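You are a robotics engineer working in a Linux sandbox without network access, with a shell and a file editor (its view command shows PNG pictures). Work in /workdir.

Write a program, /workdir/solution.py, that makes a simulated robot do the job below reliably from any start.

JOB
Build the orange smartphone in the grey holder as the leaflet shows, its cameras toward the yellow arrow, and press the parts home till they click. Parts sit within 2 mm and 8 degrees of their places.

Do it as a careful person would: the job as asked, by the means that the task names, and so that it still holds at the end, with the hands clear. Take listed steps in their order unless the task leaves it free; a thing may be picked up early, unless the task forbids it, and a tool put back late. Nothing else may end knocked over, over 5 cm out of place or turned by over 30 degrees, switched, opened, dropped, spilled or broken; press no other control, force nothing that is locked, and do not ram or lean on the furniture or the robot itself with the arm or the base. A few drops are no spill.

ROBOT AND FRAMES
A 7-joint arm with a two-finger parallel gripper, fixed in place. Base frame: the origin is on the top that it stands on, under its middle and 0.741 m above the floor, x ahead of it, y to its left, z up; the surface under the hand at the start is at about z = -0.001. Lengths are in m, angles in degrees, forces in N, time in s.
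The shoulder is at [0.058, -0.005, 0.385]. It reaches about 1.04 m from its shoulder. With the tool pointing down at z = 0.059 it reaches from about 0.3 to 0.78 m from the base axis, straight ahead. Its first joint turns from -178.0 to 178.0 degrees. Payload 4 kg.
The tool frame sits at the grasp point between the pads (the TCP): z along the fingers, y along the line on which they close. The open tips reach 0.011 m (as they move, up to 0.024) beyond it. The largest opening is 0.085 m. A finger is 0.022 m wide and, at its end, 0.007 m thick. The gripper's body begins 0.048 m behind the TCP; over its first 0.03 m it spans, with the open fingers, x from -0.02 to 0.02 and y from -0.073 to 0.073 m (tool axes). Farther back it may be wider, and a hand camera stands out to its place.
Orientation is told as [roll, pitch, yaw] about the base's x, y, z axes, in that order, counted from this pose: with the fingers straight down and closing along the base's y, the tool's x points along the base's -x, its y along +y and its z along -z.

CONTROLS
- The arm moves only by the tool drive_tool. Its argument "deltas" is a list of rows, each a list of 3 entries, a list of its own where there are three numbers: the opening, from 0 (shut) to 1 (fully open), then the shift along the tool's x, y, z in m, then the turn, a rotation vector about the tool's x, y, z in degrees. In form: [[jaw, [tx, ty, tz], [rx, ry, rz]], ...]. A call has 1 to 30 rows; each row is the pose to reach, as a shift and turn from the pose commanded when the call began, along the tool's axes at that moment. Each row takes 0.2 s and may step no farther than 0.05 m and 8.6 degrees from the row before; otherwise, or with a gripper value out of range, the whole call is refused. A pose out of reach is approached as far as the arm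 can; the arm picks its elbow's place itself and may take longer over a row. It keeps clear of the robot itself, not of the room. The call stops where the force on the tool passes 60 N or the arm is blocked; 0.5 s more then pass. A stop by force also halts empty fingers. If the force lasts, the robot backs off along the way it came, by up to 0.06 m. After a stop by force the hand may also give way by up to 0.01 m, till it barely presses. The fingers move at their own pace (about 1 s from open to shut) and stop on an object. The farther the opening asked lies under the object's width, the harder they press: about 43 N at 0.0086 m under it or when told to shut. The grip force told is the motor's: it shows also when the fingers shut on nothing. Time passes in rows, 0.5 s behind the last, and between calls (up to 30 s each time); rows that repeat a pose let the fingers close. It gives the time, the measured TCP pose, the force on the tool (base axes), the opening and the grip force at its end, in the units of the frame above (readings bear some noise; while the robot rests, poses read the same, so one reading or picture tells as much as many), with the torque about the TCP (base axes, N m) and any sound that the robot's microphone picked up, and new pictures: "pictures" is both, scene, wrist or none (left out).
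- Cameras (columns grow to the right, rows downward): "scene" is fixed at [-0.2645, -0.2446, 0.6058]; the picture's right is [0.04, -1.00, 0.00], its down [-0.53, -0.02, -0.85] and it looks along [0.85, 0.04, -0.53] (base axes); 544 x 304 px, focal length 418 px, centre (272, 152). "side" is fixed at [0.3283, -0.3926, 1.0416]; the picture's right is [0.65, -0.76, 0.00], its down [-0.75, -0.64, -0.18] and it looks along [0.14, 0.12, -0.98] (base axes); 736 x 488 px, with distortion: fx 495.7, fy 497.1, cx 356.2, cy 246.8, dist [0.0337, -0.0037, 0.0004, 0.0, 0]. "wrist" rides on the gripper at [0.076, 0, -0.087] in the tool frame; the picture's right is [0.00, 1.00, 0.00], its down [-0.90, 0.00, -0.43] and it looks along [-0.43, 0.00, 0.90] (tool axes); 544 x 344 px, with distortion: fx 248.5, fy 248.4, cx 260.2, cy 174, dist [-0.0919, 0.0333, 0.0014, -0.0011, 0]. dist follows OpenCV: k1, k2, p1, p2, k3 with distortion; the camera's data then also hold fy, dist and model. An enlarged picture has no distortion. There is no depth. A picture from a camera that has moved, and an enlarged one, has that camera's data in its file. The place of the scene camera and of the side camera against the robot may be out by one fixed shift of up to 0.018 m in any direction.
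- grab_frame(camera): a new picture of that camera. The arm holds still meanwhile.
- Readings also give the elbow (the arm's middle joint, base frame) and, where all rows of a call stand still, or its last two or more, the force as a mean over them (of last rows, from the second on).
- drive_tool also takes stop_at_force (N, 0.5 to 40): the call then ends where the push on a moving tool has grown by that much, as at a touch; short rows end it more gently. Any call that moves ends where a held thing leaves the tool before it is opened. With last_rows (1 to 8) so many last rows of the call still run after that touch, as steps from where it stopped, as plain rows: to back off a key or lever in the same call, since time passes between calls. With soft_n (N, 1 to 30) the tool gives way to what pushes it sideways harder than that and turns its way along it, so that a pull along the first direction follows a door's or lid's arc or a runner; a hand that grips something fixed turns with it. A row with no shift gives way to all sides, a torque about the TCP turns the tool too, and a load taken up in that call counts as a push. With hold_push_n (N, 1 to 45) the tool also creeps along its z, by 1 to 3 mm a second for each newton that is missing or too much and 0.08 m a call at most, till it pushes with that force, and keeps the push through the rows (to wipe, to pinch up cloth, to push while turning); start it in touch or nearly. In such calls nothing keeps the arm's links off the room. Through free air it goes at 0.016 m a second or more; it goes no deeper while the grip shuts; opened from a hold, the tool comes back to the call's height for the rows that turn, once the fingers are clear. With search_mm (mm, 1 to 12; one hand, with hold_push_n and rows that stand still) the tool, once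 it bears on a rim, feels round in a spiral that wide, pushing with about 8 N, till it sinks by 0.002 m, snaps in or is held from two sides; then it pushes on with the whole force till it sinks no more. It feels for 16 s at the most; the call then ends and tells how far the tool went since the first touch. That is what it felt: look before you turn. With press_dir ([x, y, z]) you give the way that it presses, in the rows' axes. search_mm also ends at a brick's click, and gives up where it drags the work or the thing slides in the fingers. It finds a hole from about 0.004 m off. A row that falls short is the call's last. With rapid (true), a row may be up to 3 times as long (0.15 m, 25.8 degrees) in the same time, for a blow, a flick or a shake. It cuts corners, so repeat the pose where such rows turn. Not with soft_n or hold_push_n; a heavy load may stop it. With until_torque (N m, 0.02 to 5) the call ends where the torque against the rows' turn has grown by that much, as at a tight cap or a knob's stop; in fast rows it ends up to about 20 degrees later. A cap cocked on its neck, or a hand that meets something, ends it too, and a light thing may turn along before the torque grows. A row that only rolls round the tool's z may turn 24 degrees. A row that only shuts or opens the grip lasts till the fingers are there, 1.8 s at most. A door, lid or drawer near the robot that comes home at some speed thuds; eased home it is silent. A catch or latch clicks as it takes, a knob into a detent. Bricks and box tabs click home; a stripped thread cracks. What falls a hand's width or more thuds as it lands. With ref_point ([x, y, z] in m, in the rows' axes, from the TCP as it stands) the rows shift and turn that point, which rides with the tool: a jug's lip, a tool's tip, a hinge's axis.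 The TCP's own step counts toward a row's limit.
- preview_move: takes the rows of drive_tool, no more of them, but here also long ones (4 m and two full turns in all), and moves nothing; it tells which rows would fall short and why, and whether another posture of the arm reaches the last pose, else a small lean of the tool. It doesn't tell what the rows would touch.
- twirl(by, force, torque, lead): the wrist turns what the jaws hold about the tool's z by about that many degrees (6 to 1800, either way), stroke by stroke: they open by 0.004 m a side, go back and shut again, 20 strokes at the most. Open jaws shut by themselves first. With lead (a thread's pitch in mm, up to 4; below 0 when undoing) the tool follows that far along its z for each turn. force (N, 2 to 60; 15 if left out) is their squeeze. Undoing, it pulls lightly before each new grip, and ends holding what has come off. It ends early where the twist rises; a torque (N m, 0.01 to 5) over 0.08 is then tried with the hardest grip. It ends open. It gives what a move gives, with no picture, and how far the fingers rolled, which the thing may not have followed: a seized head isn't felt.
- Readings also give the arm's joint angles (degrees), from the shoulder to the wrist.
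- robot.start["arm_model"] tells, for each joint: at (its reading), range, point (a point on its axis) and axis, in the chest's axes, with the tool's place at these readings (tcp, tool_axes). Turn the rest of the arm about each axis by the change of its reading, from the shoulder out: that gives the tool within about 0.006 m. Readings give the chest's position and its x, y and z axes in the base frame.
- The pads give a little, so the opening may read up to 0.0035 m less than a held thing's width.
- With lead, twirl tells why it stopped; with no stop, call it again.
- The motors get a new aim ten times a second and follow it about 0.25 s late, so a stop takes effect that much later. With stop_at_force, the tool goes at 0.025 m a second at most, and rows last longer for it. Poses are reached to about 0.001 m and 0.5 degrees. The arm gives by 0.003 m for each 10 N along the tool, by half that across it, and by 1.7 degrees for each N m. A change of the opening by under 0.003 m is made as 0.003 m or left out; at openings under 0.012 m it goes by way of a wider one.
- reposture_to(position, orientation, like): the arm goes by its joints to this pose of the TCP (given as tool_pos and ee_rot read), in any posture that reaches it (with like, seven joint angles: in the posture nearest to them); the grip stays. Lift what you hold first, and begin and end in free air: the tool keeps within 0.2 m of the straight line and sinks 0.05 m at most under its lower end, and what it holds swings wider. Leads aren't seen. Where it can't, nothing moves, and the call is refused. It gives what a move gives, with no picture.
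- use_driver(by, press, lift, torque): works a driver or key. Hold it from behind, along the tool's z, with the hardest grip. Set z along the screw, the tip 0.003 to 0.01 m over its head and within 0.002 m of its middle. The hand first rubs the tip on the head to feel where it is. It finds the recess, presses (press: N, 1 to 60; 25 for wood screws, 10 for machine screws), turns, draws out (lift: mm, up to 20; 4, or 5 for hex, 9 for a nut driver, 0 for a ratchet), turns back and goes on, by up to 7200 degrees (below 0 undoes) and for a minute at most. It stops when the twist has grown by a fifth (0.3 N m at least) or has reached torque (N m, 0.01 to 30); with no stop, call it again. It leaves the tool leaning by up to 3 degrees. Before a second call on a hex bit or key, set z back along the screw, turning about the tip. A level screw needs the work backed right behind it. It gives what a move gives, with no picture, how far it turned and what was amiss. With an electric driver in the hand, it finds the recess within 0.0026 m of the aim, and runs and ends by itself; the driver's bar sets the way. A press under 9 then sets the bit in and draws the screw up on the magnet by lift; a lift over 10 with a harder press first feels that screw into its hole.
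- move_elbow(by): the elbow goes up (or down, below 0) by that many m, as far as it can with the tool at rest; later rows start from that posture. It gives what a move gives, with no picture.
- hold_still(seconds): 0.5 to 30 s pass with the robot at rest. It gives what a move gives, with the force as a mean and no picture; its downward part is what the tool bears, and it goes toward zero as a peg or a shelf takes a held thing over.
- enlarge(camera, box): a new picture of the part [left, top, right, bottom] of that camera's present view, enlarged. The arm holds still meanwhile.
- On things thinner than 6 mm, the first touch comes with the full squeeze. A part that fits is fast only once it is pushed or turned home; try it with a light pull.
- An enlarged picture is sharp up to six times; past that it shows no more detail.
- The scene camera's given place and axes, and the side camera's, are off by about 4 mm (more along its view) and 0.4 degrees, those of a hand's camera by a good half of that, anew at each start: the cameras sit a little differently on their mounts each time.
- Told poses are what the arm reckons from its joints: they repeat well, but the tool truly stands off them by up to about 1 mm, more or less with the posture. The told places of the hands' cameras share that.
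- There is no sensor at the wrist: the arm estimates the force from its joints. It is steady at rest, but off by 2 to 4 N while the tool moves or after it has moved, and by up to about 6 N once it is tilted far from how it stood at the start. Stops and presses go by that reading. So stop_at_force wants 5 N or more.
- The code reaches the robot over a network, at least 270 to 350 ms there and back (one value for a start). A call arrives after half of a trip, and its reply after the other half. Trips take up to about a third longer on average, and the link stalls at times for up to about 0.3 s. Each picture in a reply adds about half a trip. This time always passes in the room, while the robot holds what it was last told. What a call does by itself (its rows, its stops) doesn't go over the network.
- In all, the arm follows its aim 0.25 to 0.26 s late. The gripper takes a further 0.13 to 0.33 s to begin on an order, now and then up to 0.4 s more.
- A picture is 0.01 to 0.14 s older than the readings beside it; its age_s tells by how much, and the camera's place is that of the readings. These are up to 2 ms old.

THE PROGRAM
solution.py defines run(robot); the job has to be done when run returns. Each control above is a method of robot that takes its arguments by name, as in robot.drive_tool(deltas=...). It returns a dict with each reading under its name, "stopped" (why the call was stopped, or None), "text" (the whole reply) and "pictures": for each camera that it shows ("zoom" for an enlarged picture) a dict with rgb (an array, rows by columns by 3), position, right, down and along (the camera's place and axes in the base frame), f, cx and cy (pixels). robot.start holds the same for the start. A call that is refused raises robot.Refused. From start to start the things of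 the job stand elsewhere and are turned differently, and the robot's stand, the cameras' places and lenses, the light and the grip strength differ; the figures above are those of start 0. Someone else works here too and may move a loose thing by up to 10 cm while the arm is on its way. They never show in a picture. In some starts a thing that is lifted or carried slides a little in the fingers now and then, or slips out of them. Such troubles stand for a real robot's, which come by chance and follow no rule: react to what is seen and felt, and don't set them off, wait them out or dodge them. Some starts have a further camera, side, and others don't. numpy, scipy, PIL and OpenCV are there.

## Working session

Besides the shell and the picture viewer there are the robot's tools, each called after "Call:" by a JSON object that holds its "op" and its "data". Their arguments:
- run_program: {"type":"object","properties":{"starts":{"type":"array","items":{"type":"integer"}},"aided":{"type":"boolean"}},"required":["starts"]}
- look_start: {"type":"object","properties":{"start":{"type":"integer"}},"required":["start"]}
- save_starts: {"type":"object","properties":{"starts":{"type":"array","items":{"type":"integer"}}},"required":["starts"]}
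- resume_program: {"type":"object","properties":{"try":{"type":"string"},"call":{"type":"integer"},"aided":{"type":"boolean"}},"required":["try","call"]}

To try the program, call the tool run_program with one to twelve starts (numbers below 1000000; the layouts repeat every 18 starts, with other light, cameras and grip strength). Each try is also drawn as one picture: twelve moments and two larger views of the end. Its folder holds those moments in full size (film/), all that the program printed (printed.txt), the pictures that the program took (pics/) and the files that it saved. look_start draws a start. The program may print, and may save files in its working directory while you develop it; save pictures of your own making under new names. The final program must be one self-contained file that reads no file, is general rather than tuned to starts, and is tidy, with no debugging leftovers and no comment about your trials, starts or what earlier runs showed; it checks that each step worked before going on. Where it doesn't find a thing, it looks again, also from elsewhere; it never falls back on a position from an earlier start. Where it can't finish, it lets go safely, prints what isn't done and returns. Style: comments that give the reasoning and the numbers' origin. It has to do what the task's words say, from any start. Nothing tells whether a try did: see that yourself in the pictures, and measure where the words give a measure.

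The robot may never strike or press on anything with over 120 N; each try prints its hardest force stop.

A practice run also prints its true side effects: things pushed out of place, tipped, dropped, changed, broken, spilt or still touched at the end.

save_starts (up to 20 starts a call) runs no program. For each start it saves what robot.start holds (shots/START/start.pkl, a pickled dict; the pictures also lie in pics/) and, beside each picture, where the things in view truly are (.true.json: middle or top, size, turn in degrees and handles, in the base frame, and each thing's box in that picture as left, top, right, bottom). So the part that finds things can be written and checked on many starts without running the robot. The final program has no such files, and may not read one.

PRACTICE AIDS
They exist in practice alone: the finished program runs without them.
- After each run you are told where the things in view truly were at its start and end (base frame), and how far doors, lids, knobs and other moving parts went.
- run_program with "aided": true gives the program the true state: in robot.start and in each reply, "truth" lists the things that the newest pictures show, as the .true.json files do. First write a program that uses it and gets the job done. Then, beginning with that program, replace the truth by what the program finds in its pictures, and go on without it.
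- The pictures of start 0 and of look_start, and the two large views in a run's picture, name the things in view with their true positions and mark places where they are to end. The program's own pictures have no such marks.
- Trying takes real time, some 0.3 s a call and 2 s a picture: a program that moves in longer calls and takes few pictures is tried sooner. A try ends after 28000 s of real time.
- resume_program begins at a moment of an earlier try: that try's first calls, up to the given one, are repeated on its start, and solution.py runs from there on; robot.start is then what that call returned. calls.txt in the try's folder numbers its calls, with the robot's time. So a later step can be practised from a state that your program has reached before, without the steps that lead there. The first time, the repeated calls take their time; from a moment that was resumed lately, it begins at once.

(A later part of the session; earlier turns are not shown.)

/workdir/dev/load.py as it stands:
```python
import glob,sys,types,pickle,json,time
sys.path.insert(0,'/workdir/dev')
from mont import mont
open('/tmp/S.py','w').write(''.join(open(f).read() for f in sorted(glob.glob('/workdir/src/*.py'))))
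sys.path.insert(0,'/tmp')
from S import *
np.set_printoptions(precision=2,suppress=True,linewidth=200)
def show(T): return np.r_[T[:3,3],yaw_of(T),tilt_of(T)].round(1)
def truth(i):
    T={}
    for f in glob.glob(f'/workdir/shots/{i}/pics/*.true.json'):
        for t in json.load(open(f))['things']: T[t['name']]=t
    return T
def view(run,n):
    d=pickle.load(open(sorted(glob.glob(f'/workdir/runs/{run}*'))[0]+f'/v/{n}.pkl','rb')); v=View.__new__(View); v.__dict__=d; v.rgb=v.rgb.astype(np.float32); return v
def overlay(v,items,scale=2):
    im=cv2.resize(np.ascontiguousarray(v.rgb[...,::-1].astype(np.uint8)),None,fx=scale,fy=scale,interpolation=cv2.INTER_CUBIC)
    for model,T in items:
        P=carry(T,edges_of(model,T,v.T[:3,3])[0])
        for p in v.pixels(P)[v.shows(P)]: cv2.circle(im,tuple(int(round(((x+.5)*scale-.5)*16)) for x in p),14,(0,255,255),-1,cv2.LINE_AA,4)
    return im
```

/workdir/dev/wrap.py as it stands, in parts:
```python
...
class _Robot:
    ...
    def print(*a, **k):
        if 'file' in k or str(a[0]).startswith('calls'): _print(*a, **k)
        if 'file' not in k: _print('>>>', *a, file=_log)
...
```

```bash
cd /workdir && sed -n 301,600p src/6_job.py; cat dev/wrap.py
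```

```text
        arm, hold = self.arm, self.hold
        self.at[hold.part], self.hold = arm.T @ hold.T, None
        arm.grip(hold.grip.width + 2 * PLAY - 1)
        # A part that is tipped topples toward the hand, which therefore backs off along the fingers.
        back = hold.grip.side + 9 + hold.part.size.max() / 2 * (tilt_of(arm.T) > 45)
        arm.drive(line(arm.T, arm.T @ level(z=-back) if tilt_of(arm.T) > 45 else raised(arm.T, back), 10))

    def can_turn_over(self, T):
        """Whether a hand that leans all the way could take something from about T."""
        hands = (T @ Grip(0, np.eye(4), shift, OVER[0], 0).T for shift in (-10, 10))
        return all(self.reaches(hand) and self.bench.roomy(hand, None) for hand in hands)

    def lay_aside(self):
        """Lays the held part on bare table, where the hand can take it again as it likes."""
        arm, bench, hold, part = self.arm, self.bench, self.hold, self.hold.part
        hand = pose(turn=(0, hold.release, 0)) @ DOWN
        corners = carry(hand @ hold.T, bench.shape(part).corners())
        body = np.vstack([carry(inv(hold.grip.T), hold.grip.points), HULL + (0, 0, 3)])
        extent = np.ptp(corners, axis=0)
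        # It topples from its lowest edge, and then takes up more room on that side.
        fall = np.hypot(extent[0], extent[2]) - extent[0]
        way = np.sign(corners[:, 0].mean() - corners[corners[:, 2].argmin(), 0])
        hand = level(*-corners.mean(0)[:2] - (way * fall / 2, 0), -min(*corners[:, 2], *carry(hand, body)[:, 2])) @ hand
        half = (extent + (fall, 0, 0)) / 2 + (12 if part.size.max() > 80 else 22)
        footprint = lattice(np.eye(4), 7, 1 / 7).reshape(-1, 3) * half
        still_overturned = bench.shape(part) is part.overturned[0] and hold.release != OVER[1]

        def fits(place):
            return (self.reaches(place @ hand) and bench.bare(carry(place, footprint)).all()
                    and (-26 < hold.release < 46 or bench.roomy(place @ hand, None))
                    and (not still_overturned or self.can_turn_over(place)))

        points = carry(self.at[HOLDER], [(x, y, 0) for x in range(-300, 401, 15) for y in range(-300, 141, 15)])
        places = [arm.upright(*point, twist) @ DOWN for point in points[bench.bare(points)]
                  if arm.leeway(raised(arm.upright(*point), 25)) > 25 for twist in range(-125, 126, 25)]
        places.sort(key=lambda place: apart(place, arm.T) + 2 * abs(arm.twist(place @ DOWN) - arm.twist(arm.T)))
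        places = list(itertools.islice(filter(fits, places), 40))
        if not places:
            raise Trouble(f"there is no room to lay the {part.name} down")
        place = min(places, key=lambda place: bench.doubts(place @ hand))
        arm.travel(raised(place @ hand, 6), bench.table + CARRY + fall)
        arm.touch(6 if hold.release == OVER[1] else 16)  # the camera is not to touch
        self.let_go()
        if abs(hold.release - hold.grip.lean) > 40 or tilt_of(self.at[part]) > 5:
            bench.note(part, part, place)  # it has toppled, and how is left to the next look
            bench.fallen.add(part)

    def locate(self, base, view):
        """Measures the thing that a part goes onto. What is built on it helps, though each part may sit a little off."""
        on_it = [step for step in STEPS if step.part in self.at and step.base in (base, MAIN_BOARD) and step.part is not base]
        things = [base] + [step.part for step in on_it if step in self.built and base is FRAME]
        views = [view.behind([step.part.box(self.at[step.part], 0.6) for step in on_it if step.part is not thing])
                 for thing in things]
        seats = [inv(self.at[base]) @ self.at[thing] for thing in things]

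        def measure(guess):
            def sights(x):
                moves = [level(dx, dy, 0, yaw) for dx, dy, yaw in x.reshape(-1, 3)]
                return [(view, thing, guess @ moves[0] @ seat @ move)
                        for view, thing, seat, move in zip(views, things, seats, [np.eye(4)] + moves[1:])]

            x, shares = adjust(sights, [1, 1, 1] + [0.12, 0.12, 0.6] * (len(things) - 1), reaches([view], guess, 1.2))
            return sum(np.square(shares)), sights(x)[0][2]

        # The frame has 1.5 mm of play in the holder, and a fit may stick on the wrong one of two near edges.
        score, T = max((measure(self.at[base] @ level(*shift)) for shift in ((0, 0), (1, 1), (1, -1), (-1, 1), (-1, -1))),
                       key=lambda result: result[0] - apart(result[1], self.at[base]) / 20)
        if score < 0.1 and base is not HOLDER:  # which is screwed down
            raise Trouble(f"the {base.name} is not where it was")
        self.at[base] = T
        for step in self.built:
            if step.part not in (base, FRAME):
                self.at[step.part] = self.seat(step)

    def place(self, step):
        arm, hold, part = self.arm, self.hold, step.part

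        def aim():
            there = raised(self.seat(step), step.hover)
            fingers = carry(there @ inv(hold.T) @ inv(hold.grip.T), hold.grip.points)
            return raised(there, max(self.bench.overlap(fingers, part) + 0.35, 0))

        hidden = part is COVER  # it hides the frame, which is therefore measured from beside it
        self.travel(arm.within_reach(raised(aim(), 7) @ inv(hold.T) @ level(0, 75 * hidden, -20 * hidden)))
        if hidden:
            view = arm.look(carry(self.at[step.base], step.base.corners(3)))
            self.locate(step.base, view.behind([part.box(arm.T @ hold.T, 1)]))
            arm.move(raised(aim(), 7) @ inv(hold.T))
        for k in range(10):
            view = arm.look(carry(aim(), part.corners(24)))
            self.check_hold(view)
            if not hidden:
                self.locate(step.base, view.behind([part.box(arm.T @ hold.T, 1)]))
            # The seats leave 0.3 mm all round, and the bevels a little more.
            miss = abs(carry(inv(aim()) @ arm.T @ hold.T, part.corners()) - part.corners()).max(0)
            if k and miss[:2].max() < 0.22 + 0.02 * k and miss[2] < 0.6 + 0.1 * k:
                break
            goal, corners, entry = aim() @ inv(hold.T), carry(hold.T, part.corners()), aim()[:3, :3] @ step.entry
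            arm.jog(goal, corners, (0.13, 0.13, 0.35), entry)
            arm.settle(goal, corners, (0.3, 0.3, 0.35), entry)
        if step.lowered:
            arm.touch(step.mouth + 5)
        self.let_go()

    def look_down_on(self, thing, T):
        """A picture from almost straight above; the larger the thing, the farther up and aside the fingers go."""
        arm, size = self.arm, thing.size.max()
        arm.jaw = 0
        over = level(*T[:2, 3], self.bench.table + CARRY + 0.55 * max(size - 25, 0), yaw_of(arm.T)) @ DOWN
        if tilt_of(arm.T) > 15 or abs(arm.twist(over)) > 165 or apart(arm.T, over) > 150:
            over = arm.upright(*over[:3, 3], np.clip(arm.twist(arm.T), -120, 120))
        self.travel(arm.within_reach(over @ level(-45)))
        return arm.look(carry(T, thing.corners(max(20 - size / 8, 5))))

    def inspect(self, step):
        """Measures a part near its seat; returns how far its middle, and its worst corner, are from their places."""
        part, seat = step.part, self.seat(step)
        view = self.look_down_on(part, seat)
        sightings = spot(view, part, raised(seat, max(step.proud, 0.5)), 10, 25, FLAT)
        if not sightings or sightings[0].score < LIKELY:
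            self.at[part] = seat
            self.bench.examine(part)
            raise Trouble(f"the {part.name} does not lie flat at its seat")
        self.bench.note(part, part, flattened(sightings[0].T))
        if part is not COVER:
            self.locate(step.base, view)
        miss = inv(self.seat(step)) @ self.at[part]
        return norm(miss[:2, 3]), abs(carry(miss, part.corners()) - part.corners())[:, :2].max()

    def put_finger_on(self, part, T, turns=90):
        """Touches the middle of a part that lies at about T; returns how much higher it truly lies."""
        arm, top = self.arm, FLOOR if part is FRAME else part.height
        grips = [Grip(0, level(yaw=yaw), shift, 0, top) for yaw in range(0, 360, turns) for shift in (0, -3.5, 3.5, -7, 7)]
        grip = min(grips, key=lambda g: (
            100 * (not self.reaches(T @ g.T)) + 5 * max(self.bench.overlap(carry(T, g.points), part) + 1.9, 0)
            + abs(g.shift) / 20 + abs(arm.twist(T @ g.T) - arm.twist(arm.T)) / 200))
        return self.feel(raised(T @ grip.T @ DOWN, -fingertip(0)), 3) - T[2, 3] - top

    def nudge(self, step, wiggle):
        """Drags a part to its seat under a fingertip, which bears on it with about 4 N more than a touch."""
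        arm, T = self.arm, self.at[step.part]
        self.put_finger_on(step.part, T)
        seat, start = self.seat(step), raised(arm.T, -1.5)
        end = raised(seat, T[2, 3] - seat[2, 3]) @ inv(T) @ start
        circle = [level(0.9 * np.cos(t), 0.9 * np.sin(t)) @ end for t in np.repeat(np.linspace(0, 2 * np.pi, 7), 2)]
        arm.drive([start, start] + line(start, end, 0.7, 2)[:22] + [end], rest=1)
        if wiggle:
            arm.drive(circle + [end])
        arm.rise(12)

    def press(self, step):
        """Presses a part home with the shut fingers; returns whether it lay all the way down."""
        arm, part, seat, clicks = self.arm, step.part, self.seat(step), self.arm.clicks
        proud = self.put_finger_on(part, raised(seat, 1.4)) + 1.4
        start = arm.T
        if part is FRAME and abs(proud) < 1:
            self.at[FRAME][2, 3] = seat[2, 3] + proud
        for _ in range(13):
            # A catch needs up to 45 N. A part that has dropped in is only made sure of.
            if arm.clicks > clicks or arm.force[2] > (53 if step.proud else 12):
                break
            # The joints give so that the tips drift sideways as they press; each step takes that back.
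            drift = start[:2, 3] - arm.T[:2, 3] + arm.force[:2] / 8
            arm.drive([level(*drift, -3 if arm.force[2] < 40 else -2) @ arm.T], rest=1)
        arm.rise(arm.force[2] / 1.75 + 8)
        return proud < 0.6

    def seat_part(self, step):
        """Gets a part that lies at its seat home."""
        arm, clicks, play = self.arm, self.arm.clicks, 1.0 * (step.part is FRAME)
        for k in range(5):
            middle, corner = self.inspect(step)
            if arm.clicks == clicks and middle < 0.8 + play and corner < 1.0 + play and self.press(step):
                break
            if arm.clicks > clicks:
                break
            self.nudge(step, wiggle=k > 0 or middle < 0.8)
        else:
            raise Trouble(f"the {step.part.name} does not go home as it lies")
        self.built.append(step)
        if arm.clicks > clicks:
            self.clicked.append(step)

    def audit(self):
        """Parts without a catch may have been knocked out of their pockets; those are no longer counted as built."""
        view = self.look_down_on(FRAME, self.at[FRAME])
        for step in self.built[1:]:
            part, seat = step.part, self.seat(step)
            if step in self.clicked or self.bench.covered(part):
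                continue
            if not any(s.score > LIKELY and apart(s.T, seat) < 1.2 for s in spot(view, part, seat, 3, 6, FLAT)):
                self.built.remove(step)
                self.seat_part(step)

    def lies_at_seat(self, step):
        miss = inv(self.seat(step)) @ self.at[step.part]
        return norm(miss[:2, 3]) < 9 and abs(yaw_of(miss)) < 25 and step.part not in self.bench.fallen

    def fit_part(self, step):
        lost = step.part not in self.at
        if lost:
            self.bench.search(step.part)
        if not (lost and self.lies_at_seat(step)):
            self.pick(step)
            if not self.hold.direct:
                self.lay_aside()
                return
            self.place(step)
        self.seat_part(step)
        if step.base in (FRAME, MAIN_BOARD) and step.part is not COVER:
            self.audit()

    def recover(self):
        """Gets the hand empty and clear after a step that went wrong."""
        arm, hold = self.arm, self.hold
        if hold and hold.part in self.at:
            self.hold = None
            arm.grip(hold.grip.width + 2 * PLAY)
        elif hold and (arm.opening < hold.grip.width - 3 or "left the tool" in str(arm.stopped)):
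            self.hold = None
            self.bench.lose(hold.part, arm.T @ hold.T)
        arm.move(arm.within_reach(self.above(arm.T)))
        if self.hold:
            self.lay_aside()

    def attempt(self, action, *arguments):
        """Returns whether an action went through; if not, the hand is left clear for the next one."""
        try:
            if self.hold:
                self.recover()
            action(*arguments)
            return True
        except Trouble as trouble:
            print(trouble)
        with contextlib.suppress(Trouble):
            self.recover()
        return False

    def build(self):
        if not any(self.attempt(self.prepare) for _ in range(3)):
            raise Trouble("the work could not be made out")
        tries = dict.fromkeys(STEPS, 0)
        while len(self.built) < len(STEPS):
            step = next(step for step in STEPS if step not in self.built)
            tries[step] += 1
            if tries[step] > 20:  # turning one part over may take five
                raise Trouble(f"the {step.part.name} does not go in")
            self.attempt(self.fit_part, step)

    def withdraw(self):
        """Sets down whatever is still in the hand, and takes the hand away."""
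        arm = self.arm
        if self.hold:
            arm.touch(arm.T[2, 3] - self.bench.table)
            self.let_go()
        arm.move(arm.within_reach(raised(arm.T, max(200 - arm.T[2, 3], 0))))


def run(robot):
    job = Job(robot)
    for stage in (job.build, job.withdraw):
        try:
            stage()
        except Trouble as trouble:
            print(f"Stopping: {trouble}.")
    missing = [step.part.name for step in STEPS if step not in job.built]
    print(f"Not fitted: {', '.join(missing)}." if missing else "The phone is built.")

# ---- DEV WRAPPER
import pickle, sys, time, traceback, os
np.set_printoptions(precision=2, suppress=True, linewidth=200)
_log = open('log.txt', 'w', buffering=1); _N = [0]; TRUTH = {}
def show(T): return str(np.r_[T[:3, 3], yaw_of(T), tilt_of(T)].round(2).tolist())
def dbg(*a): print('   #', *a, file=_log)
class _Robot:
    def __init__(s, r):
        s._r = r; s.start = r.start; s.Refused = r.Refused
        for t in r.start.get('truth') or []: TRUTH[t['name']] = t
    def __getattr__(s, n):
        def call(**k):
            _N[0] += 1
            who = '<'.join(f.name for f in traceback.extract_stack()[::-1][1:7] if f.name not in ('command', '_drive2', '_pick2'))
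            try: r = getattr(s._r, n)(**k)
            except s.Refused as e: print(_N[0], n, who, 'REFUSED', e, file=_log); raise
            for t in r.get('truth') or []: TRUTH[t['name']] = t
            o = {a: b for a, b in k.items() if a not in ('deltas', 'camera', 'position', 'orientation', 'like')}
            if 'tool_pos' in r:
                extra = {a: b for a, b in r.items() if a not in s.start and a not in ('truth', 'pictures') and 'mean' not in a and 'joints allow' not in a and 'stopped' not in a}
                odd = [l for l in r['text'].split('\n') if l.split(':')[0] not in r and not l.startswith('stopped')]
                if odd: extra['TEXT'] = odd
                print(_N[0], who, len(k.get('deltas', [])), o or '', 't', r['time'], (np.array(r['tool_pos']) * 1000).round(1).tolist(), r['ee_rot'], 'F', r['contact_force'], 'o', round(r['opening'] * 1000, 1), r['gripper_force'],
                      np.round(r['joint angles']).astype(int).tolist() if 'travel' in who else '', (r['stopped'] or '')[11:50], extra or '', file=_log)
            else: print(_N[0], who, o, file=_log)
            return r
        return call
os.makedirs('v', exist_ok=True)
_look = Arm.look
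def _look2(s, *a, **k):
    v = _look(s, *a, **k); v.n = _N[0]; v.tool = s.T
    d = dict(v.__dict__); d['rgb'] = np.clip(v.rgb + .5, 0, 255).astype(np.uint8); pickle.dump(d, open(f'v/{v.n}.pkl', 'wb'))
    return v
Arm.look = _look2
def draw(v, model, T):
    if not hasattr(v, 'im'): v.im = np.ascontiguousarray(np.clip(v.rgb[..., ::-1], 0, 255).astype(np.uint8))
    P = carry(T, edges_of(model, T, v.T[:3, 3])[0])
    for p in v.pixels(P)[v.shows(P)]: cv2.circle(v.im, tuple(int(round(x * 16)) for x in p), 10, (0, 255, 255), -1, cv2.LINE_AA, 4)
    cv2.putText(v.im, str(getattr(v, 'n', 0)), (4, 18), 0, .6, (255, 0, 255), 2); cv2.imwrite(f'v/{getattr(v, "n", 0)}.jpg', v.im)
_fit = fit
def fit(model, views, T, *a, **k):
    R, share = _fit(model, views, T, *a, **k)
    who = traceback.extract_stack()[-2].name
    if who != 'spot':
        dbg('fit', who, model.name, [getattr(v, 'n', 0) for v in views], show(R), 'd', (inv(T) @ R)[:3, 3], turn_of(inv(T) @ R), 'share %.2f' % share)
        for v in views: draw(v, model, R)
    return R, share
_spot = spot
def spot(view, model, *a, **k):
    t = time.process_time(); S = _spot(view, model, *a, **k)
    if S and S[0].score > .25 and not any(f.name in ("survey", "find_holder", "search", "readings", "audit") for f in traceback.extract_stack()): dbg('spot', model.name, getattr(view, 'n', 0), [(round(float(s.score), 2), show(s.T)) for s in S[:2]], '%.1fs' % (time.process_time() - t)); draw(view, model, S[0].T)
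    return S
def _wrap(cls, name, after):
    f = getattr(cls, name)
    def g(s, *a, **k):
        r = f(s, *a, **k); after(s, r, *a); return r
    setattr(cls, name, g)
_wrap(Job, 'plan', lambda s, h, step: dbg('RES plan', step.part.name, ([step.part] + step.part.overturned).index(s.bench.shape(step.part)), show(s.at[step.part]), h and ('w', h.grip.width, 'yaw', round(yaw_of(h.grip.T)), 'shift', round(float(h.grip.shift), 1), 'lean', h.grip.lean, 'foot 0', 'turn', 0 if h.direct else f'tip{h.release:.0f}', 'doubts', int(s.bench.doubts(s.at[step.part] @ h.grip.T)))))
_wrap(Job, 'inspect', lambda s, m, step: dbg('RES inspect', _N[0], step.part.name, show(inv(s.seat(step)) @ s.at[step.part])))
_wrap(Job, 'nudge', lambda s, m, step: dbg('RES nudge', _N[0]))
_wrap(Job, 'feel', lambda s, z, T, d: dbg('RES feel', _N[0], 'z %.2f off %.2f' % (z, z - T[2, 3])))
_wrap(Job, 'check_hold', lambda s, r, v: dbg('RES hold', v.n, (s.hold.grip.T @ s.hold.T)[:3, 3], turn_of(s.hold.grip.T @ s.hold.T), 'o %.1f' % s.arm.opening))
_wrap(Bench, 'search', lambda s, r, p: dbg('RES search', _N[0], show(s.at[p]), 'cpu %.0f' % time.process_time()))
_wrap(Bench, 'examine', lambda s, r, p: dbg('RES examine', r.n, ([p] + p.overturned).index(s.shape(p)), show(s.at[p])))
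_wrap(Bench, 'readings', lambda s, r, p, v, *a: (dbg('readings', v.n, [(round(float(x.score), 2), ([p] + p.overturned).index(x.shape), show(x.T)) for x in r[:2]]), r and draw(v, r[0].shape, r[0].T)))
_wrap(Job, 'drag_out', lambda s, r, p: dbg('RES drag'))
_wrap(Job, 'swing', lambda s, r, p: dbg('RES swing'))
_wrap(Bench, 'survey', lambda s, r, *a: dbg('RES survey', _N[0], 'missing', [x.name for x in a[0] if x not in s.at], 'cpu %.0f' % time.process_time()))
MODELS = {m.name: m for m in [HOLDER] + [x.part for x in STEPS]}
_fp = Job.fit_part; _ALL = list(STEPS)
def _fp2(s, step):
    os.makedirs('state', exist_ok=True)
    pickle.dump(dict(at={m.name: T for m, T in s.at.items()}, built=[_ALL.index(x) for x in s.built], clicked=[_ALL.index(x) for x in s.clicked], steps=[_ALL.index(x) for x in STEPS], table=s.bench.table, mount=s.arm.mount, jaw=s.arm.jaw, stands={m.name: b for m, b in s.bench.stands.items()}, last={m.name: b for m, b in s.bench.last.items()}, n=_N[0], mats=np.packbits(s.bench.mats > 0), fallen=[m.name for m in s.bench.fallen],
                     start=_START[0], over=[({k: x for k, x in v.__dict__.items() if k not in ('rgb', 'im')}, a) for v, a in s.bench.overviews]), open(f'state/{_N[0]}.pkl', 'wb'))
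    dbg('RES ======', step.part.name, 'call', _N[0], 'real %.0f' % (time.time() - _T0))
    if os.path.exists('/workdir/STOP') or step.part.name == CFG.get('stop'): raise SystemExit('stop')
    _TRIES[step] = _TRIES.get(step, 0) + 1
    if _TRIES[step] > CFG.get('tries', 99):
        if step.part is FRAME: raise SystemExit('tries')
        print('SKIP'); STEPS[:] = [x for x in STEPS if x is not step and x.base is not step.part]; return
    return _fp(s, step)
_TRIES = {}
Job.fit_part = _fp2
_START = [None]; _T0 = time.time()
import json
CFG = json.load(open('/workdir/dev/cfg.json'))
_prep = Job.prepare
def _prep2(s):
    if not _STATE: return _prep(s)
    d = _STATE[0]; s.arm.read(_STATE[1]); s.arm.mount, s.arm.jaw, s.bench.table = d['mount'], d['jaw'], d['table']; s.bench.stands, s.bench.last = ({MODELS[k]: b for k, b in d[f].items()} for f in ('stands', 'last'))
    s.at.update({MODELS[k]: T for k, T in d['at'].items()}); s.built, s.clicked, STEPS[:] = ([_ALL[k] for k in d[f]] for f in ('built', 'clicked', 'steps'))
    s.bench.mats = np.unpackbits(d['mats'])[:s.bench.mats.size].reshape(s.bench.mats.shape) - .5; s.bench.fallen = {MODELS[k] for k in d['fallen']}
    for vd, a in d['over']:
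        v = View.__new__(View); v.__dict__ = vd; s.bench.overviews.append((v, a))
Job.prepare = _prep2
_STATE = []
_run0 = run
def _run(robot):
    if 'wrist' not in robot.start.get('pictures', {}):
        d = pickle.load(open(CFG['state'], 'rb')); _STATE[:] = d, robot.start; robot.start = d['start']; _N[0] = d['n']
    _START[0] = robot.start
    if CFG.get('only'): STEPS[:] = [x for x in STEPS if any(k in x.part.name for k in CFG['only'])]
    _run0(robot)
def run(robot):
    t = time.time()
    global print
    _print = print
    def print(*a, **k):
        if 'file' in k or str(a[0]).startswith('calls'): _print(*a, **k)
        if 'file' not in k: _print('>>>', *a, file=_log)
    try: _run(_Robot(robot))
    except BaseException: print(traceback.format_exc()[-100:]); dbg(traceback.format_exc())
    print('calls', _N[0], 'real %.0f cpu %.0f' % (time.time() - t, time.process_time()))
import builtins; print = builtins.print
# forced drops for testing the recovery: cfg "drop" = chance per first carry
_rng = np.random.default_rng(); _DROP = [None, set()]
_drive = Arm.drive; _pick = Job.pick
def _pick2(s, step):
    _DROP[0] = None
    if step not in _DROP[1] and _rng.random() < CFG.get('drop', 0):
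        _DROP[1].add(step); _DROP[0] = int(_rng.choice([_rng.integers(2, 8), _rng.integers(8, 24), _rng.integers(8, 24), _rng.integers(24, 45)]))
    _pick(s, step)
def _drive2(s, poses, rest=3, **o):
    if _DROP[0] is not None and s.holds() and s.opening > s.jaw + 5 and len(poses) > 1:
        if _DROP[0] < len(poses):
            k, _DROP[0] = _DROP[0], None; dbg('RES drop')
            steps = [inv(s.T) @ T for T in (poses + poses[-1:] * 3)[:k + 4]]
            s.command('drive_tool', True, deltas=[[(s.jaw if j <= k else min(s.opening + 8, OPEN)) / OPEN, (S[:3, 3] / 1000).tolist(), turn_of(S).tolist()] for j, S in enumerate(steps)])
            s.stopped = 'the held thing left the tool'; raise Trouble('forced')
        _DROP[0] -= len(poses)
    _drive(s, poses, rest, **o)
if CFG.get('drop'): Arm.drive = _drive2; Job.pick = _pick2
```

```bash
cd /workdir && cat dev/s.py dev/sub.py dev/aud.py dev/w.sh dev/l.sh; python3 dev/s.py 034_start16 | head -80
```

```text
#!/usr/bin/env python3
# summary of runs: s.py 022 [-q]
import sys,glob,re
for r in sorted(glob.glob(f'/workdir/runs/{sys.argv[1]}*')):
    out=[r.split('/')[-1]]; lastF=0
    for l in open(r+'/log.txt'):
        l=re.sub(r'np.float64\(([^)]*)\)',r'\1',l.strip())
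        if m:=re.match(r'# RES ====== (.*) call (\d+)',l): out.append(f'{m[2]} {m[1][:9]}:')
        elif m:=re.match(r"# RES plan .*'yaw', (\S+), 'shift', (\S+), 'lean', (\S+), 'foot (\S+)', 'turn', (\S+), 'doubts', (\d+)",l):
            out[-1]=re.sub(r' \(y[^)]*\)$','',out[-1])+f' (y{m[1]}'+(f' s{float(m[2]):.0f}' if float(m[2]) else '')+(f' L{m[3]}' if m[3]!='0' else '')+(' aside' if m[5]=='None' else ' aside'+m[5] if 'tip' in m[5] else '')+(f' d{m[6]}' if m[6]!='0' else '')+')'
        elif m:=re.match(r'# RES inspect .*\[(.*)\]',l): v=eval(m[1]); out[-1]+=f' [{v[0]:.1f} {v[1]:.1f} {v[3]:.0f}]'.replace('0.','.')
        elif m:=re.match(r'# RES feel .* off (\S+)',l): out[-1]+=f' z{float(m[1]):.1f}'
        elif m:=re.match(r'# RES survey (\d+) missing (.*) cpu',l): out[-1]+=f' SURVEY@{m[1]}{m[2]}'
        elif l.startswith('# RES nudge'): out[-1]+=' NUDGE'
        elif l.startswith('# RES drag'): out[-1]+=' DRAG'
        elif l.startswith('# RES swing'): out[-1]+=' SWING'
        elif l.startswith('# RES drop'): out[-1]+=' DROP'
        elif m:=re.match(r'# RES search (\d+)',l): out[-1]+=f' S@{m[1]}'
        elif m:=re.match(r'# RES examine (\d+) (\d) \[(.*)\]',l): v=eval(m[3]); out[-1]+=(f' {("back","side","side")[int(m[2])-1]}@{m[1]}' if m[2]!='0' else f' tilt{v[4]:.0f}@{m[1]}' if v[4]>.5 else '')
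        elif l.startswith('>>>'): out[-1]+=' !'+l[4:70].replace('; trying again','').replace('the ','')
        elif m:=re.search(r"^\d+ drive<(\w+).*F \[\S+ \S+ (\S+)\].*'heard': '([^']*)'",l): out[-1]+=f' {m[3]}@{float(m[2]):.0f}'+('' if m[1]=='press' else '/'+m[1])
    if '-q' in sys.argv: out=[o for k,o in enumerate(out) if k==0 or '!' in o or 'aside' in o or (k+1<len(out) and out[k+1].split(':')[0].split(' ',1)[1]==o.split(':')[0].split(' ',1)[1])]
    print('\n'.join(out))
def sub(f,*pairs):
    f='/workdir/'+f; s=open(f).read()
    for a,b in zip(pairs[::2],pairs[1::2]):
        if isinstance(a,tuple): i=s.index(a[0]); j=s.index(a[1],i) if a[1] else len(s); s=s[:i]+b+s[j:]
        else: assert s.count(a)==1,(f,a,s.count(a)); s=s.replace(a,b)
    open(f,'w').write(s)
from load import *
import re,collections,os
M={m.name:m for m in [HOLDER]+[x.part for x in STEPS]}
def events(run):
    """yields (kind, call, frame pose, names placed so far, current part)"""
    F=None; done=[]; cur=None
    for l in open(f'/workdir/runs/{run}/log.txt'):
        if m:=re.match(r'\s*# RES ====== (.*) call',l):
            if cur and m[1]!=cur and cur not in done: done.append(cur)
            cur=m[1]
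        if m:=re.match(r'\s*# fit locate frame \[\d+\] \[(.*?)\]',l): F=level(*eval(m[1])[:4])
        if (m:=re.match(r'(\d+) look<_look2<(look_down_on<audit|look_down_on<inspect|place)',l)) and F is not None: yield m[2].split('<')[-1],int(m[1]),F,list(done),cur
if __name__=='__main__':
    R=collections.defaultdict(list)
    for s in (0,5,10,12,14,16):
        for kind,n,F,done,cur in events(f'034_start{s}'):
            if cur=='battery': break
            if kind!='audit': continue
            v=view(f'034_start{s}',n)
            for st in STEPS[1:]:
                if st.proud: continue
                S=[x for x in spot(v,st.part,F@st.seat,3,6,FLAT) if apart(x.T,F@st.seat)<2]
                R[st.part.name,st.part.name in done+[cur]].append(S[0].score if S else 0)
    for k,x in sorted(R.items()): print(k,len(x),np.percentile(x,[0,5,25,50,75,95,100]))
#!/bin/bash
# w.sh run cols scale start:n ...   (n = call; the last picture at or before it; suffix r = raw)
rm -f /tmp/m.png
python3 - "$@" <<'P'
import sys,os,pickle,cv2,numpy as np
sys.path.insert(0,'/workdir/dev'); from mont import mont
ims=[]
for a in sys.argv[4:]:
    *R,s,n=a.split(":"); r=f"/workdir/runs/{(R or sys.argv[1:])[0]}_start{s}"; k=int(n.strip('r'))
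    while not os.path.exists(f'{r}/v/{k}.pkl'): k-=1
    f=f'{r}/v/{k}.jpg'
    im=cv2.imread(f) if os.path.exists(f) and 'r' not in n else np.ascontiguousarray(pickle.load(open(f'{r}/v/{k}.pkl','rb'))['rgb'][...,::-1])
    im[:24,:130]=0; cv2.putText(im,f'{s}:{k}',(4,20),0,.8,(255,255,255),2); ims.append(im)
mont(ims,int(sys.argv[2]),'/tmp/m.png',float(sys.argv[3]))
P
#!/bin/bash
# l.sh [run] [from to] : log of the run, compact
r=$(ls -d /workdir/runs/${1}* | head -1); sed -e 's/<run//g' -e 's/<<module>//' -e 's/, / /g' -e 's/  */ /g' -e 's/^\([0-9]*\) drive</\1 /' -e 's/np.float64(\([^)]*\))/\1/g' -e 's/<fit_part//; s/<_fp2//; s/<build//; s/<_look2//; s/<g / /; s/: the force on the tool changed b//' -e "s/'//g" $r/log.txt | awk -v a=${2:-0} -v b=${3:-99999} '/^[0-9]+ /{n=$1} n+0>=a && n+0<=b' | cut -c1-190
034_start16 SURVEY@5[] z0.1 z-2.7 SURVEY@124[]
124 frame: (y-90) [.4 .5 0] z-1.3
163 headphone: (y-90) [-.0 -.0 -0] z-1.6
200 earpiece: (y-90) [-.1 .3 -1] z-1.6
230 front cam: (y0 s-6) [-.2 .0 3] z-0.1 snap@28
287 rear came: (y0) [-.2 -.0 -1] z-0.4 snap@14
322 vibration: (y0) [-.0 .2 -1] z-1.6
354 memory ca: (y90) [.1 -.3 -0] z-1.7 [.1 .2 0] z-1.6
399 sim reade: (y90) [.0 -.2 -0] z-1.6
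445 loudspeak: (y90) [.2 -.6 -0] z-1.6
473 charging : (y180) [-2.1 1.7 1] z-0.2 NUDGE [-2.3 2.7 1] z-0.4 NUDGE [-2.2 3.1 1] z-0.4 NUDGE [-2.1 3.4 1] z-0.3 NUDGE [-2.0 3.6 0] z-0.1 NUDGE !charging port board does not go home as it lies
535 charging : (y90 s-8) !charging port board does not sit in fingers
552 charging : (y90 s-8) !fingers missed charging port board
562 charging : (y-90 s8) [-.6 -.1 0] z-0.1 snap@23
598 main boar: (y-90) [.6 -.2 -0] z-0.2 snap@35 [.5 .2 -1] z-1.6
642 large shi: (y90) [.2 -.3 -0] z0.0 snap@15
687 small shi: (y180 s-6) [.4 .1 0] z0.1 snap@13
723 battery: (y90) [.1 .4 -0] z-0.2 snap@16 pop@1/rise
759 wide brac: (y180 L45 aside'tip45' d1) tilt2@762 (y180 s16 L40 aside'tip40')
775 wide brac: (y90) !frame is not where it was
801 wide brac: (y90) !frame is not where it was
822 wide brac: (y90) [-.1 1.0 -1] z-0.1 NUDGE [.4 .8 -0] z-0.1 NUDGE [.4 1.0 -0] z0.0 NUDGE [.1 -.5 -0] z-0.2 snap@29 [.1 1.2 -0] z0.5 NUDGE [.1 -.5 -0] z-1.5
910 narrow br: (y180 s8 L4) [.6 .0 0] z-0.2 snap@19
945 orange co: SWING S@964 SWING S@975 (y90 L35 aside'tip35')
991 orange co: (y90 s22) [-.5 .6 -0] z-0.1 snap@20
1032 fingerpri: (y0 s6 L-4) [.7 .6 -1] z-1.3 NUDGE [.5 .5 -1] z-1.8 snap@11
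1069 camera gl: (y0) [.3 .1 -1] z-1.5 snap@11 !The phone is built. !calls 1100 real 1760 cpu 115
```

```bash
cd /workdir && python3 dev/s.py 034_start10 | tail -22; python3 - <<'E'
import json,glob
for f in glob.glob('/workdir/shots/10/**/*.true.json',recursive=True):
    d=json.load(open(f))
    for t in (d if isinstance(d,list) else d.get('things',d)):
        if 'bracket' in str(t): print(f.split('/')[-1],t)
E
```

```text
583 battery: (y-90) [.3 .9 0] z-0.1 NUDGE [.2 .3 0] z-0.0 snap@14
648 wide brac: (y-90 d4) tilt2@650 (y0 aside'tip2' d2) tilt2@652 (y0 aside'tip2' d2)
663 wide brac: (y-90 d1) tilt2@665 (y-90 aside'tip0' d1) !fingers missed wide bracket
675 wide brac: (y180 s-8 aside'tip-2') tilt2@677 (y180 aside'tip-2')
690 wide brac: (y-90 d1) !fingers missed wide bracket
700 wide brac: (y-90 s-3 d1) !arm stopped in row 1: held thing left tool; comman
712 wide brac: (y-90 d1) !fingers missed wide bracket
723 wide brac: (y-90 s-3 d1) z1.5 DRAG S@734 (y-90) !arm stopped in row 1: held thing left tool; comman
744 wide brac: (y-90) !fingers missed wide bracket
759 wide brac: !SKIP
759 narrow br: S@938 (y-90) !narrow bracket is not where it was
942 narrow br: S@1130 (y90) tilt61@1133 (y90 s-6 aside'tip55') !narrow bracket is not where it was
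1137 narrow br: S@1331 (y0 s-15) !narrow bracket is not where it was
1334 narrow br: S@1532 (y0 s33 L-4) tilt70@1534 (y180 aside'tip55') !narrow bracket is not where it was
1538 narrow br: S@1740 (y90 s-14) !narrow bracket is not where it was
1743 narrow br: S@1933 (y90 s6) !narrow bracket is not where it was
1936 narrow br: S@2133 (y-90) !narrow bracket is not where it was
2136 narrow br: S@2329 (y90) !narrow bracket is not where it was
2332 narrow br: !SKIP
2332 orange co: (y-90) [-.3 .2 0] z-0.2 snap@23
2360 fingerpri: (y-90) [.4 -1.5 0] z-1.1 NUDGE [.4 -1.0 0] z-1.1 NUDGE [.5 -.1 0] z-1.2 snap@14
2405 camera gl: (y-90) [.0 -.3 0] z-1.1 snap@13 !The phone is built. !calls 2436 real 11665 cpu 5975
000_wrist.true.json {'name': 'wide board bracket', 'centre': [0.334, -0.276, 0.009], 'size': [0.053, 0.021, 0.005], 'yaw': -129.0, 'tilt': 2, 'foot_top_z': [0.006, 0.013]}
000_wrist.true.json {'name': 'narrow antenna bracket', 'centre': [0.34, -0.27, 0.008], 'size': [0.053, 0.014, 0.004], 'yaw': -138.0, 'tilt': 0, 'foot_top_z': [0.006, 0.01]}
000_side.true.json {'name': 'wide board bracket', 'centre': [0.334, -0.276, 0.009], 'size': [0.053, 0.021, 0.005], 'yaw': -129.0, 'tilt': 2, 'foot_top_z': [0.006, 0.013], 'box': [423, 133, 451, 151]}
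000_side.true.json {'name': 'narrow antenna bracket', 'centre': [0.34, -0.27, 0.008], 'size': [0.053, 0.014, 0.004], 'yaw': -138.0, 'tilt': 0, 'foot_top_z': [0.006, 0.01], 'box': [419, 140, 446, 147]}
000_scene.true.json {'name': 'wide board bracket', 'centre': [0.334, -0.276, 0.009], 'size': [0.053, 0.021, 0.005], 'yaw': -129.0, 'tilt': 2, 'foot_top_z': [0.006, 0.013], 'box': [262, 122, 278, 134]}
000_scene.true.json {'name': 'narrow antenna bracket', 'centre': [0.34, -0.27, 0.008], 'size': [0.053, 0.014, 0.004], 'yaw': -138.0, 'tilt': 0, 'foot_top_z': [0.006, 0.01]}
```

```bash
cd /workdir && for s in 0 5 12 14; do python3 dev/s.py 034_start$s | cut -c1-260; done
```

```text
034_start0 SURVEY@5[] z1.5 z2.6 SURVEY@123[]
123 frame: (y90) [-.6 .1 -0] z-1.5
155 headphone: (y90) [.1 -.0 0] z-1.5
182 earpiece: (y90) [-.2 .2 0] z-1.6
207 front cam: (y0 s-6) [-.4 -.0 -2] z-0.1 snap@9
239 rear came: (y0) [-.4 .2 -0] z-0.1 snap@37
281 vibration: (y0) [-.4 -.0 0] z-1.7
309 memory ca: (y-90) [.1 .0 -0] z-1.6
336 sim reade: (y-90) [-.1 -.1 -0] z-1.8
372 loudspeak: (y-90) [.1 -.1 -1] z-1.5
402 charging : (y180 s-3) [-.2 -.4 -1] z-0.1 snap@28
447 main boar: (y90) [.1 .3 0] z0.1 snap@32
484 large shi: (y90) [.0 .1 -2] z-1.3 snap@14
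519 small shi: (y0 s-6) [.3 .1 2] snap@-0/touch z-2.5
560 battery: (y-90) [.2 .5 -0] z-0.1 snap@20 [.8 5.1 -9] z0.7 NUDGE [.1 1.2 0] z0.9 NUDGE [.5 .2 -0] z-1.6 tilt20@672 !earpiece does not lie flat at its seat
676 earpiece: (y90 s6 aside'tip-20') tilt20@678 (y90 s6 aside'tip-20') !fingers missed earpiece
700 earpiece: (y-90 s-6 aside'tip20' d3) z0.2 DRAG S@711 (y180 s-3) [-.3 -.4 0] z-1.4
744 wide brac: (y90) tilt5@746 (y0 aside'tip-4') tilt4@748 (y0 aside'tip-4') !arm stopped in row 1: held thing left tool; comman
755 wide brac: (y0 s-8 aside'tip-4') tilt4@757 (y0 aside'tip-4') !arm stopped in row 1: held thing left tool; comman
765 wide brac: (y0 s-8 aside'tip-4') tilt4@767 (y0 aside'tip-4') !arm stopped in row 1: held thing left tool; comman
774 wide brac: (y0 s-8 aside'tip-4') tilt4@776 (y0 aside'tip-4') z-2.4 DRAG S@785 (y90) !wide bracket is not where it was
788 wide brac: S@792 (y90 L-8) [.1 .6 -1] z-0.2 snap@20 [.4 -1.5 0] z-0.7 NUDGE [.5 -.0 0] z-1.6
858 narrow br: (y-90) tilt2@860 (y-90) [-.2 .3 -0] z-0.2 snap@27
901 orange co: (y90 s44 L45 aside'tip45')
915 orange co: (y90) [.1 -.1 0] z-0.1 snap@17
948 fingerpri: (y90) [-.4 .4 -0] z-1.5 snap@9
978 camera gl: (y90) [-.5 .6 -0] z-1.2 snap@9 !The phone is built. !calls 1005 real 1580 cpu 109
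034_start5 SURVEY@17[] z0.1 z-2.3 SURVEY@149[]
149 frame: (y90) [-.2 .1 0] z-1.5
175 headphone: (y90) [-.2 .1 -1] z-1.5
205 earpiece: (y90) [-.0 -.3 -1] z-1.6
236 front cam: (y0 s-6) [-.4 .0 -1] z-0.1 snap@13
264 rear came: (y0) [.1 .1 -0] snap@0/touch z-0.6
301 vibration: (y0) [.2 .2 0] z-1.5
329 memory ca: (y90) [-.2 .0 -1] z-1.3
364 sim reade: (y90) [-.2 -.3 -0] z-1.5
397 loudspeak: (y90 s-6 L8) [.1 .1 -0] z-1.5
429 charging : (y0) [-.2 -.1 -0] z-0.2 snap@21
470 main boar: (y90) [-.4 .0 -0] z0.0 snap@29
498 large shi: (y90) [.2 .3 -0] z-1.2 snap@13
531 small shi: (y0 s6) [-3.6 .0 -1] z-0.1 NUDGE [-3.7 .1 0] z-0.1 NUDGE [-3.5 .1 0] z0.2 NUDGE [-3.4 .0 0] z0.0 NUDGE [-3.2 .0 0] z-0.2 NUDGE !small shield does not go home as it lies
590 small shi: (y0) tilt13@592 (y0 s-3 aside'tip-13')
608 small shi: (y0 s-6 d1) [.3 .1 0] z-1.2 snap@14
642 battery: (y-90 s-8 L-20 aside'tip-20')
655 battery: (y-90) [-.1 .1 -0] z0.1 snap@54 !headphone jack is not where it was
732 headphone: !headphone jack is not in sight
859 headphone: !headphone jack is not in sight
991 headphone: !headphone jack is not in sight
1122 headphone: !headphone jack is not in sight
1263 headphone: !headphone jack is not in sight
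1395 headphone: !headphone jack is not in sight
1516 headphone: !headphone jack is not in sight
1638 headphone: !SKIP
1638 wide brac: (y0 s-16 L-12) [-.6 .5 1] z0.1 NUDGE [-.6 .4 0] z-0.1 snap@30 !earpiece is not where it was
1685 earpiece: S@1725 (y90 s3) tilt90@1727 (y0 s-6 aside'tip55') tilt74@1729 (y90 s-6 aside'tip55') tilt74@1734 (y90 s-6 aside'tip55') !fingers missed earpiece
1744 earpiece: (y90 s-3 aside'tip55') !earpiece is not where it was
1747 earpiece: S@1903 (y180 s-6) tilt28@1905 (y90 aside'tip-25') tilt90@1910 (y90 s-6 aside'tip55') !earpiece is not where it was
1914 earpiece: S@2065 (y-90 s10) !earpiece is not where it was
2068 earpiece: S@2215 tilt90@2218 (y90 s-6 aside'tip55') !earpiece is not where it was
2221 earpiece: S@2369 tilt90@2371 (y90 s-6 aside'tip55') !earpiece is not where it was
2374 earpiece: S@2512 (y0 s13 L-4) tilt47@2514 (y-90 aside'tip-25') back@2519 (y0 L65 aside'tip-57') !earpiece is not where it was
2522 earpiece: !SKIP
2522 narrow br: (y90 s3 d1) !narrow bracket is not where it was
2526 narrow br: S@2530 (y90 s-3) [-.2 -.1 0] z0.0 snap@24
2637 orange co: (y90) [-.2 .3 -0] z0.0 snap@20
2672 fingerpri: (y0) [1.0 .7 0] z-1.2 NUDGE [.3 .5 0] z-1.7 snap@14
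2712 camera gl: (y0) [.3 .2 0] z-1.0 snap@12 !The phone is built. !calls 2742 real 9347 cpu 3872
034_start12 SURVEY@6[] z0.2 z-5.6 SURVEY@128[]
128 frame: (y-90) [-.3 .0 0] z-1.5
159 headphone: (y0) [-.2 -.1 1] z-1.5
187 earpiece: (y0) [-.1 .0 -1] z-1.6
227 front cam: (y0 s-6) [-.3 .1 1] z0.0 snap@13
262 rear came: (y0) [-.1 .1 0] z-0.2 snap@13
288 vibration: (y90) [.1 -.2 -0] z-1.6
320 memory ca: (y90) [.3 -.1 -0] z-1.6
351 sim reade: (y90) [-.1 -.1 -1] z-1.5
389 loudspeak: (y-90 s6 L-4) [.2 .3 -0] z-1.5
419 charging : (y0 s3) [-.2 .2 1] z0.0 snap@21
452 main boar: (y90) [-.2 .3 0] z0.0 snap@33
484 large shi: (y90) [.2 .3 -2] z-1.5 snap@6
515 small shi: (y0) [-.4 .1 0] z-1.3 snap@13
542 battery: (y-90 s-8 L-16 aside'tip-16')
556 battery: (y-90) !battery is not where it was
609 battery: thud@2/follow S@711 (y-90) !arm stopped in row 2: held thing left tool; comman
741 battery: S@745 [3.2 -3.7 0] z0.1 NUDGE [2.5 -3.2 0] z0.1 NUDGE [.6 -.7 0] z0.1 NUDGE [.1 -.1 -0] z-0.2 snap@21 !headphone jack is not where it was
783 headphone: !headphone jack is not in sight
904 headphone: !headphone jack is not in sight
1035 headphone: S@1163 (y180 s-9) tilt90@1165 (y180 s-8 L20 aside'tip55') tilt90@1167 z-1.8 DRAG S@1198 (y-90) back@1200 (y-90 s-3 aside'tip0') !fingers missed headphone jack
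1207 headphone: (y90 s3 aside'tip0') back@1209 (y90 aside'tip0') !fingers missed headphone jack
1216 headphone: (y90 s3 aside'tip0') back@1218 (y90 aside'tip0') !fingers missed headphone jack
1224 headphone: (y-90 aside'tip0') back@1226 (y-90 s6 L-8 aside'tip-8') z0.4 DRAG S@1248 (y-90 s-3) back@1250 (y-90 aside'tip0') !fingers missed headphone jack
1256 headphone: (y90 aside'tip0') back@1258 (y90 aside'tip0') !fingers missed headphone jack
1265 headphone: !SKIP
1265 wide brac: (y90) tilt7@1268 (y90 aside'tip5')
1280 wide brac: (y-90) [-.0 .4 -3] z-0.1 NUDGE [.2 -.4 0] z-0.2 snap@14 !earpiece does not lie flat at its seat
1324 earpiece: !earpiece is not where it was
1327 earpiece: S@1470 (y90 s3) !earpiece is not where it was
1473 earpiece: S@1609 (y-90 s-10) tilt90@1611 (y180 s-6 aside'tip55') tilt90@1613 (y180 s-6 aside'tip55') tilt39@1615 z3.6 DRAG S@1768 (y0 s3 L-4) !earpiece is not where it was
1771 earpiece: S@1911 (y90 s-10) tilt90@1913 (y0 s-6 aside'tip55') tilt90@1915 (y180 s-6 aside'tip55') !earpiece is not where it was
1918 earpiece: S@2049 (y-90 s6 L-12) !earpiece is not where it was
2052 earpiece: S@2181 (y90 s-6 L4) !earpiece is not where it was
2184 earpiece: S@2214 (y90 s-6) tilt90@2216 (y0 s-6 aside'tip55') tilt90@2218 (y180 s-6 aside'tip55') !earpiece is not where it was
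2221 earpiece: !SKIP
2221 narrow br: (y-90 d4) [-.7 .0 -2] z0.1 NUDGE [-.4 .1 -0] z0.1 snap@30 !sim reader is not where it was
2267 sim reade: S@2271 (y0 L55 aside'tip55')
2284 sim reade: (y-90) [.3 -.2 1] z-1.6
2321 orange co: (y-90) [-.0 .3 0] z-0.1 snap@24
2357 fingerpri: (y-90) [.8 -1.6 -0] snap@3/touch z-1.9 NUDGE [.6 -1.6 0]
2388 camera gl: (y-90) [-.3 -.3 0] z-1.2 snap@15 !The phone is built. !calls 2416 real 8221 cpu 3443
034_start14 SURVEY@10[] z-1.5 z-0.7 SURVEY@154['orange cover']
154 frame: (y90) [-.3 .2 -0] z-1.5
200 headphone: (y90) [-.0 -.2 0] z-1.8
232 earpiece: (y90 d1) [-.0 -.1 1] z-1.6
263 front cam: (y0 s-6) [-.3 .1 1] z-0.3 snap@14
293 rear came: (y0 s3 d1) [-.3 .1 -1] z-0.2 snap@13
329 vibration: (y90) [.0 -.3 0] z-1.7
361 memory ca: (y90 s-3) [-.1 -.3 -1] z-1.6
388 sim reade: (y90 s-6) [-.2 -.1 -0] z-1.8
414 loudspeak: (y-90 s6 L-8) [.1 .2 0] z-1.4
441 charging : (y0) [-.3 -.2 -0] z-0.2 snap@13
475 main boar: (y90 s-6) [-.3 .3 1] z0.1 snap@33
504 large shi: (y90 s-6) [.2 .1 -1] z-1.4 snap@15 [.3 .4 -1] z-1.8
548 small shi: (y0 s-6) [-.5 .3 0] z0.1 snap@15 [-.2 .2 1] z-1.6
589 battery: (y-90 L-20 aside'tip-20')
604 battery: (y-90) !battery does not lie flat at its seat
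635 battery: (y90 d1) !arm stopped in row 9: force on tool passed its limit a
674 battery: S@683 (y90 d1) [.7 -.3 0] z-0.3 snap@9 pop@0/rise !vibration motor is not where it was
734 vibration: !vibration motor is not in sight
837 vibration: !vibration motor is not in sight
940 vibration: !vibration motor is not in sight
1048 vibration: !vibration motor is not in sight
1155 vibration: !vibration motor is not in sight
1261 vibration: !vibration motor is not in sight
1365 vibration: !vibration motor is not in sight
1472 vibration: !SKIP
1472 wide brac: (y90 s6 L35 aside'tip35')
1486 wide brac: (y90) [.1 1.1 0] z-1.0 NUDGE !frame is not where it was
1527 wide brac: (y90 d1) !frame is not where it was
1551 wide brac: (y90) !frame is not where it was
1573 wide brac: (y90 d1) !fingers missed wide bracket
1582 wide brac: (y90 s-6 d1) tilt2@1584 (y90 s3 aside'tip1') !fingers missed wide bracket
1594 wide brac: (y90 s6 aside'tip1') tilt2@1596 (y90 s6 aside'tip1') !fingers missed wide bracket
1610 wide brac: (y-90 aside'tip-1') tilt2@1612 (y-90 aside'tip1') z-1.3 DRAG S@1621 (y-90 s3 d1) tilt2@1623 (y-90 s3 aside'tip1') !fingers missed wide bracket
1638 wide brac: !SKIP
1638 narrow br: (y-90 s3 d2) tilt49@1640 (y-90 s3 aside'tip25' d2)
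1654 narrow br: (y-90 s3) !frame is not where it was
1745 narrow br: (y-90 s3) [-.1 .2 -1] z-0.0 snap@23 [3.4 -.1 3] z1.1 NUDGE [.4 -.2 -1] z-1.5 !headphone jack is not where it was
1813 headphone: S@1820 (y90 s3) [1.1 2.1 -16] z0.6 NUDGE [.6 1.4 -4] z0.8 NUDGE [.5 .4 -1] z-1.7 tilt78@1876 !earpiece does not lie flat at its seat
1880 earpiece: (y90 s-6 aside'tip55') z1.5 DRAG S@1910 (y90 s-6 L4) back@1912 (y90 s-6 L4 aside'tip4') !fingers missed earpiece
1920 earpiece: (y-90 s6 L-4 aside'tip-4') !earpiece is not where it was
1924 earpiece: S@1965 (y90 s-6 L4) back@1967 (y-90 s6 L-4 aside'tip-4') back@1970 (y-90 s6 L-4 aside'tip-4') !fingers missed earpiece
1977 earpiece: (y-90 s6 L-4 aside'tip-4') !earpiece is not where it was
1980 earpiece: S@2113 (y-90 s6 L-4) back@2115 (y-90 s6 L-4 aside'tip-4') !fingers missed earpiece
2124 earpiece: (y90 s-6 L4 aside'tip4') back@2127 (y90 s-6 L4 aside'tip4') z0.2 DRAG S@2153 (y90 s-6 L4) back@2155 (y90 s-6 L4 aside'tip4') !fingers missed earpiece
2163 earpiece: (y0 s3 L-4 aside'tip-4') !earpiece is not where it was
2166 earpiece: !SKIP
2166 orange co: S@2221 (y90) tilt3@2244 !orange cover does not lie flat at its seat
2245 orange co: (y90 aside'tip1') tilt4@2247 (y90 aside'tip1')
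2260 orange co: (y90) tilt5@2283 !orange cover does not lie flat at its seat
2284 orange co: (y90 aside'tip2') tilt5@2286 (y90 aside'tip2')
2299 orange co: (y90) [-.4 -.0 1] z1.0 NUDGE [.2 -.6 0] z0.7 z1.0 NUDGE [.2 -.3 0] z0.7 z0.7 NUDGE [-.1 -.3 -0] z0.7 z0.8 NUDGE [.4 -.2 -0] z0.6 !arm stopped in row 2: force on tool passed its limit a
2403 orange co: (y90) [-.2 -.2 0] z0.6 !arm stopped in row 2: force on tool passed its limit a
2446 orange co: (y90) [.1 -.1 0] z0.6 !arm stopped in row 2: force on tool passed its limit a
2490 orange co: (y90) [-.0 -.4 0] z0.4 !arm stopped in row 2: force on tool passed its limit a
2530 orange co: !SKIP !The phone is built. !calls 2531 real 5608 cpu 1350
```

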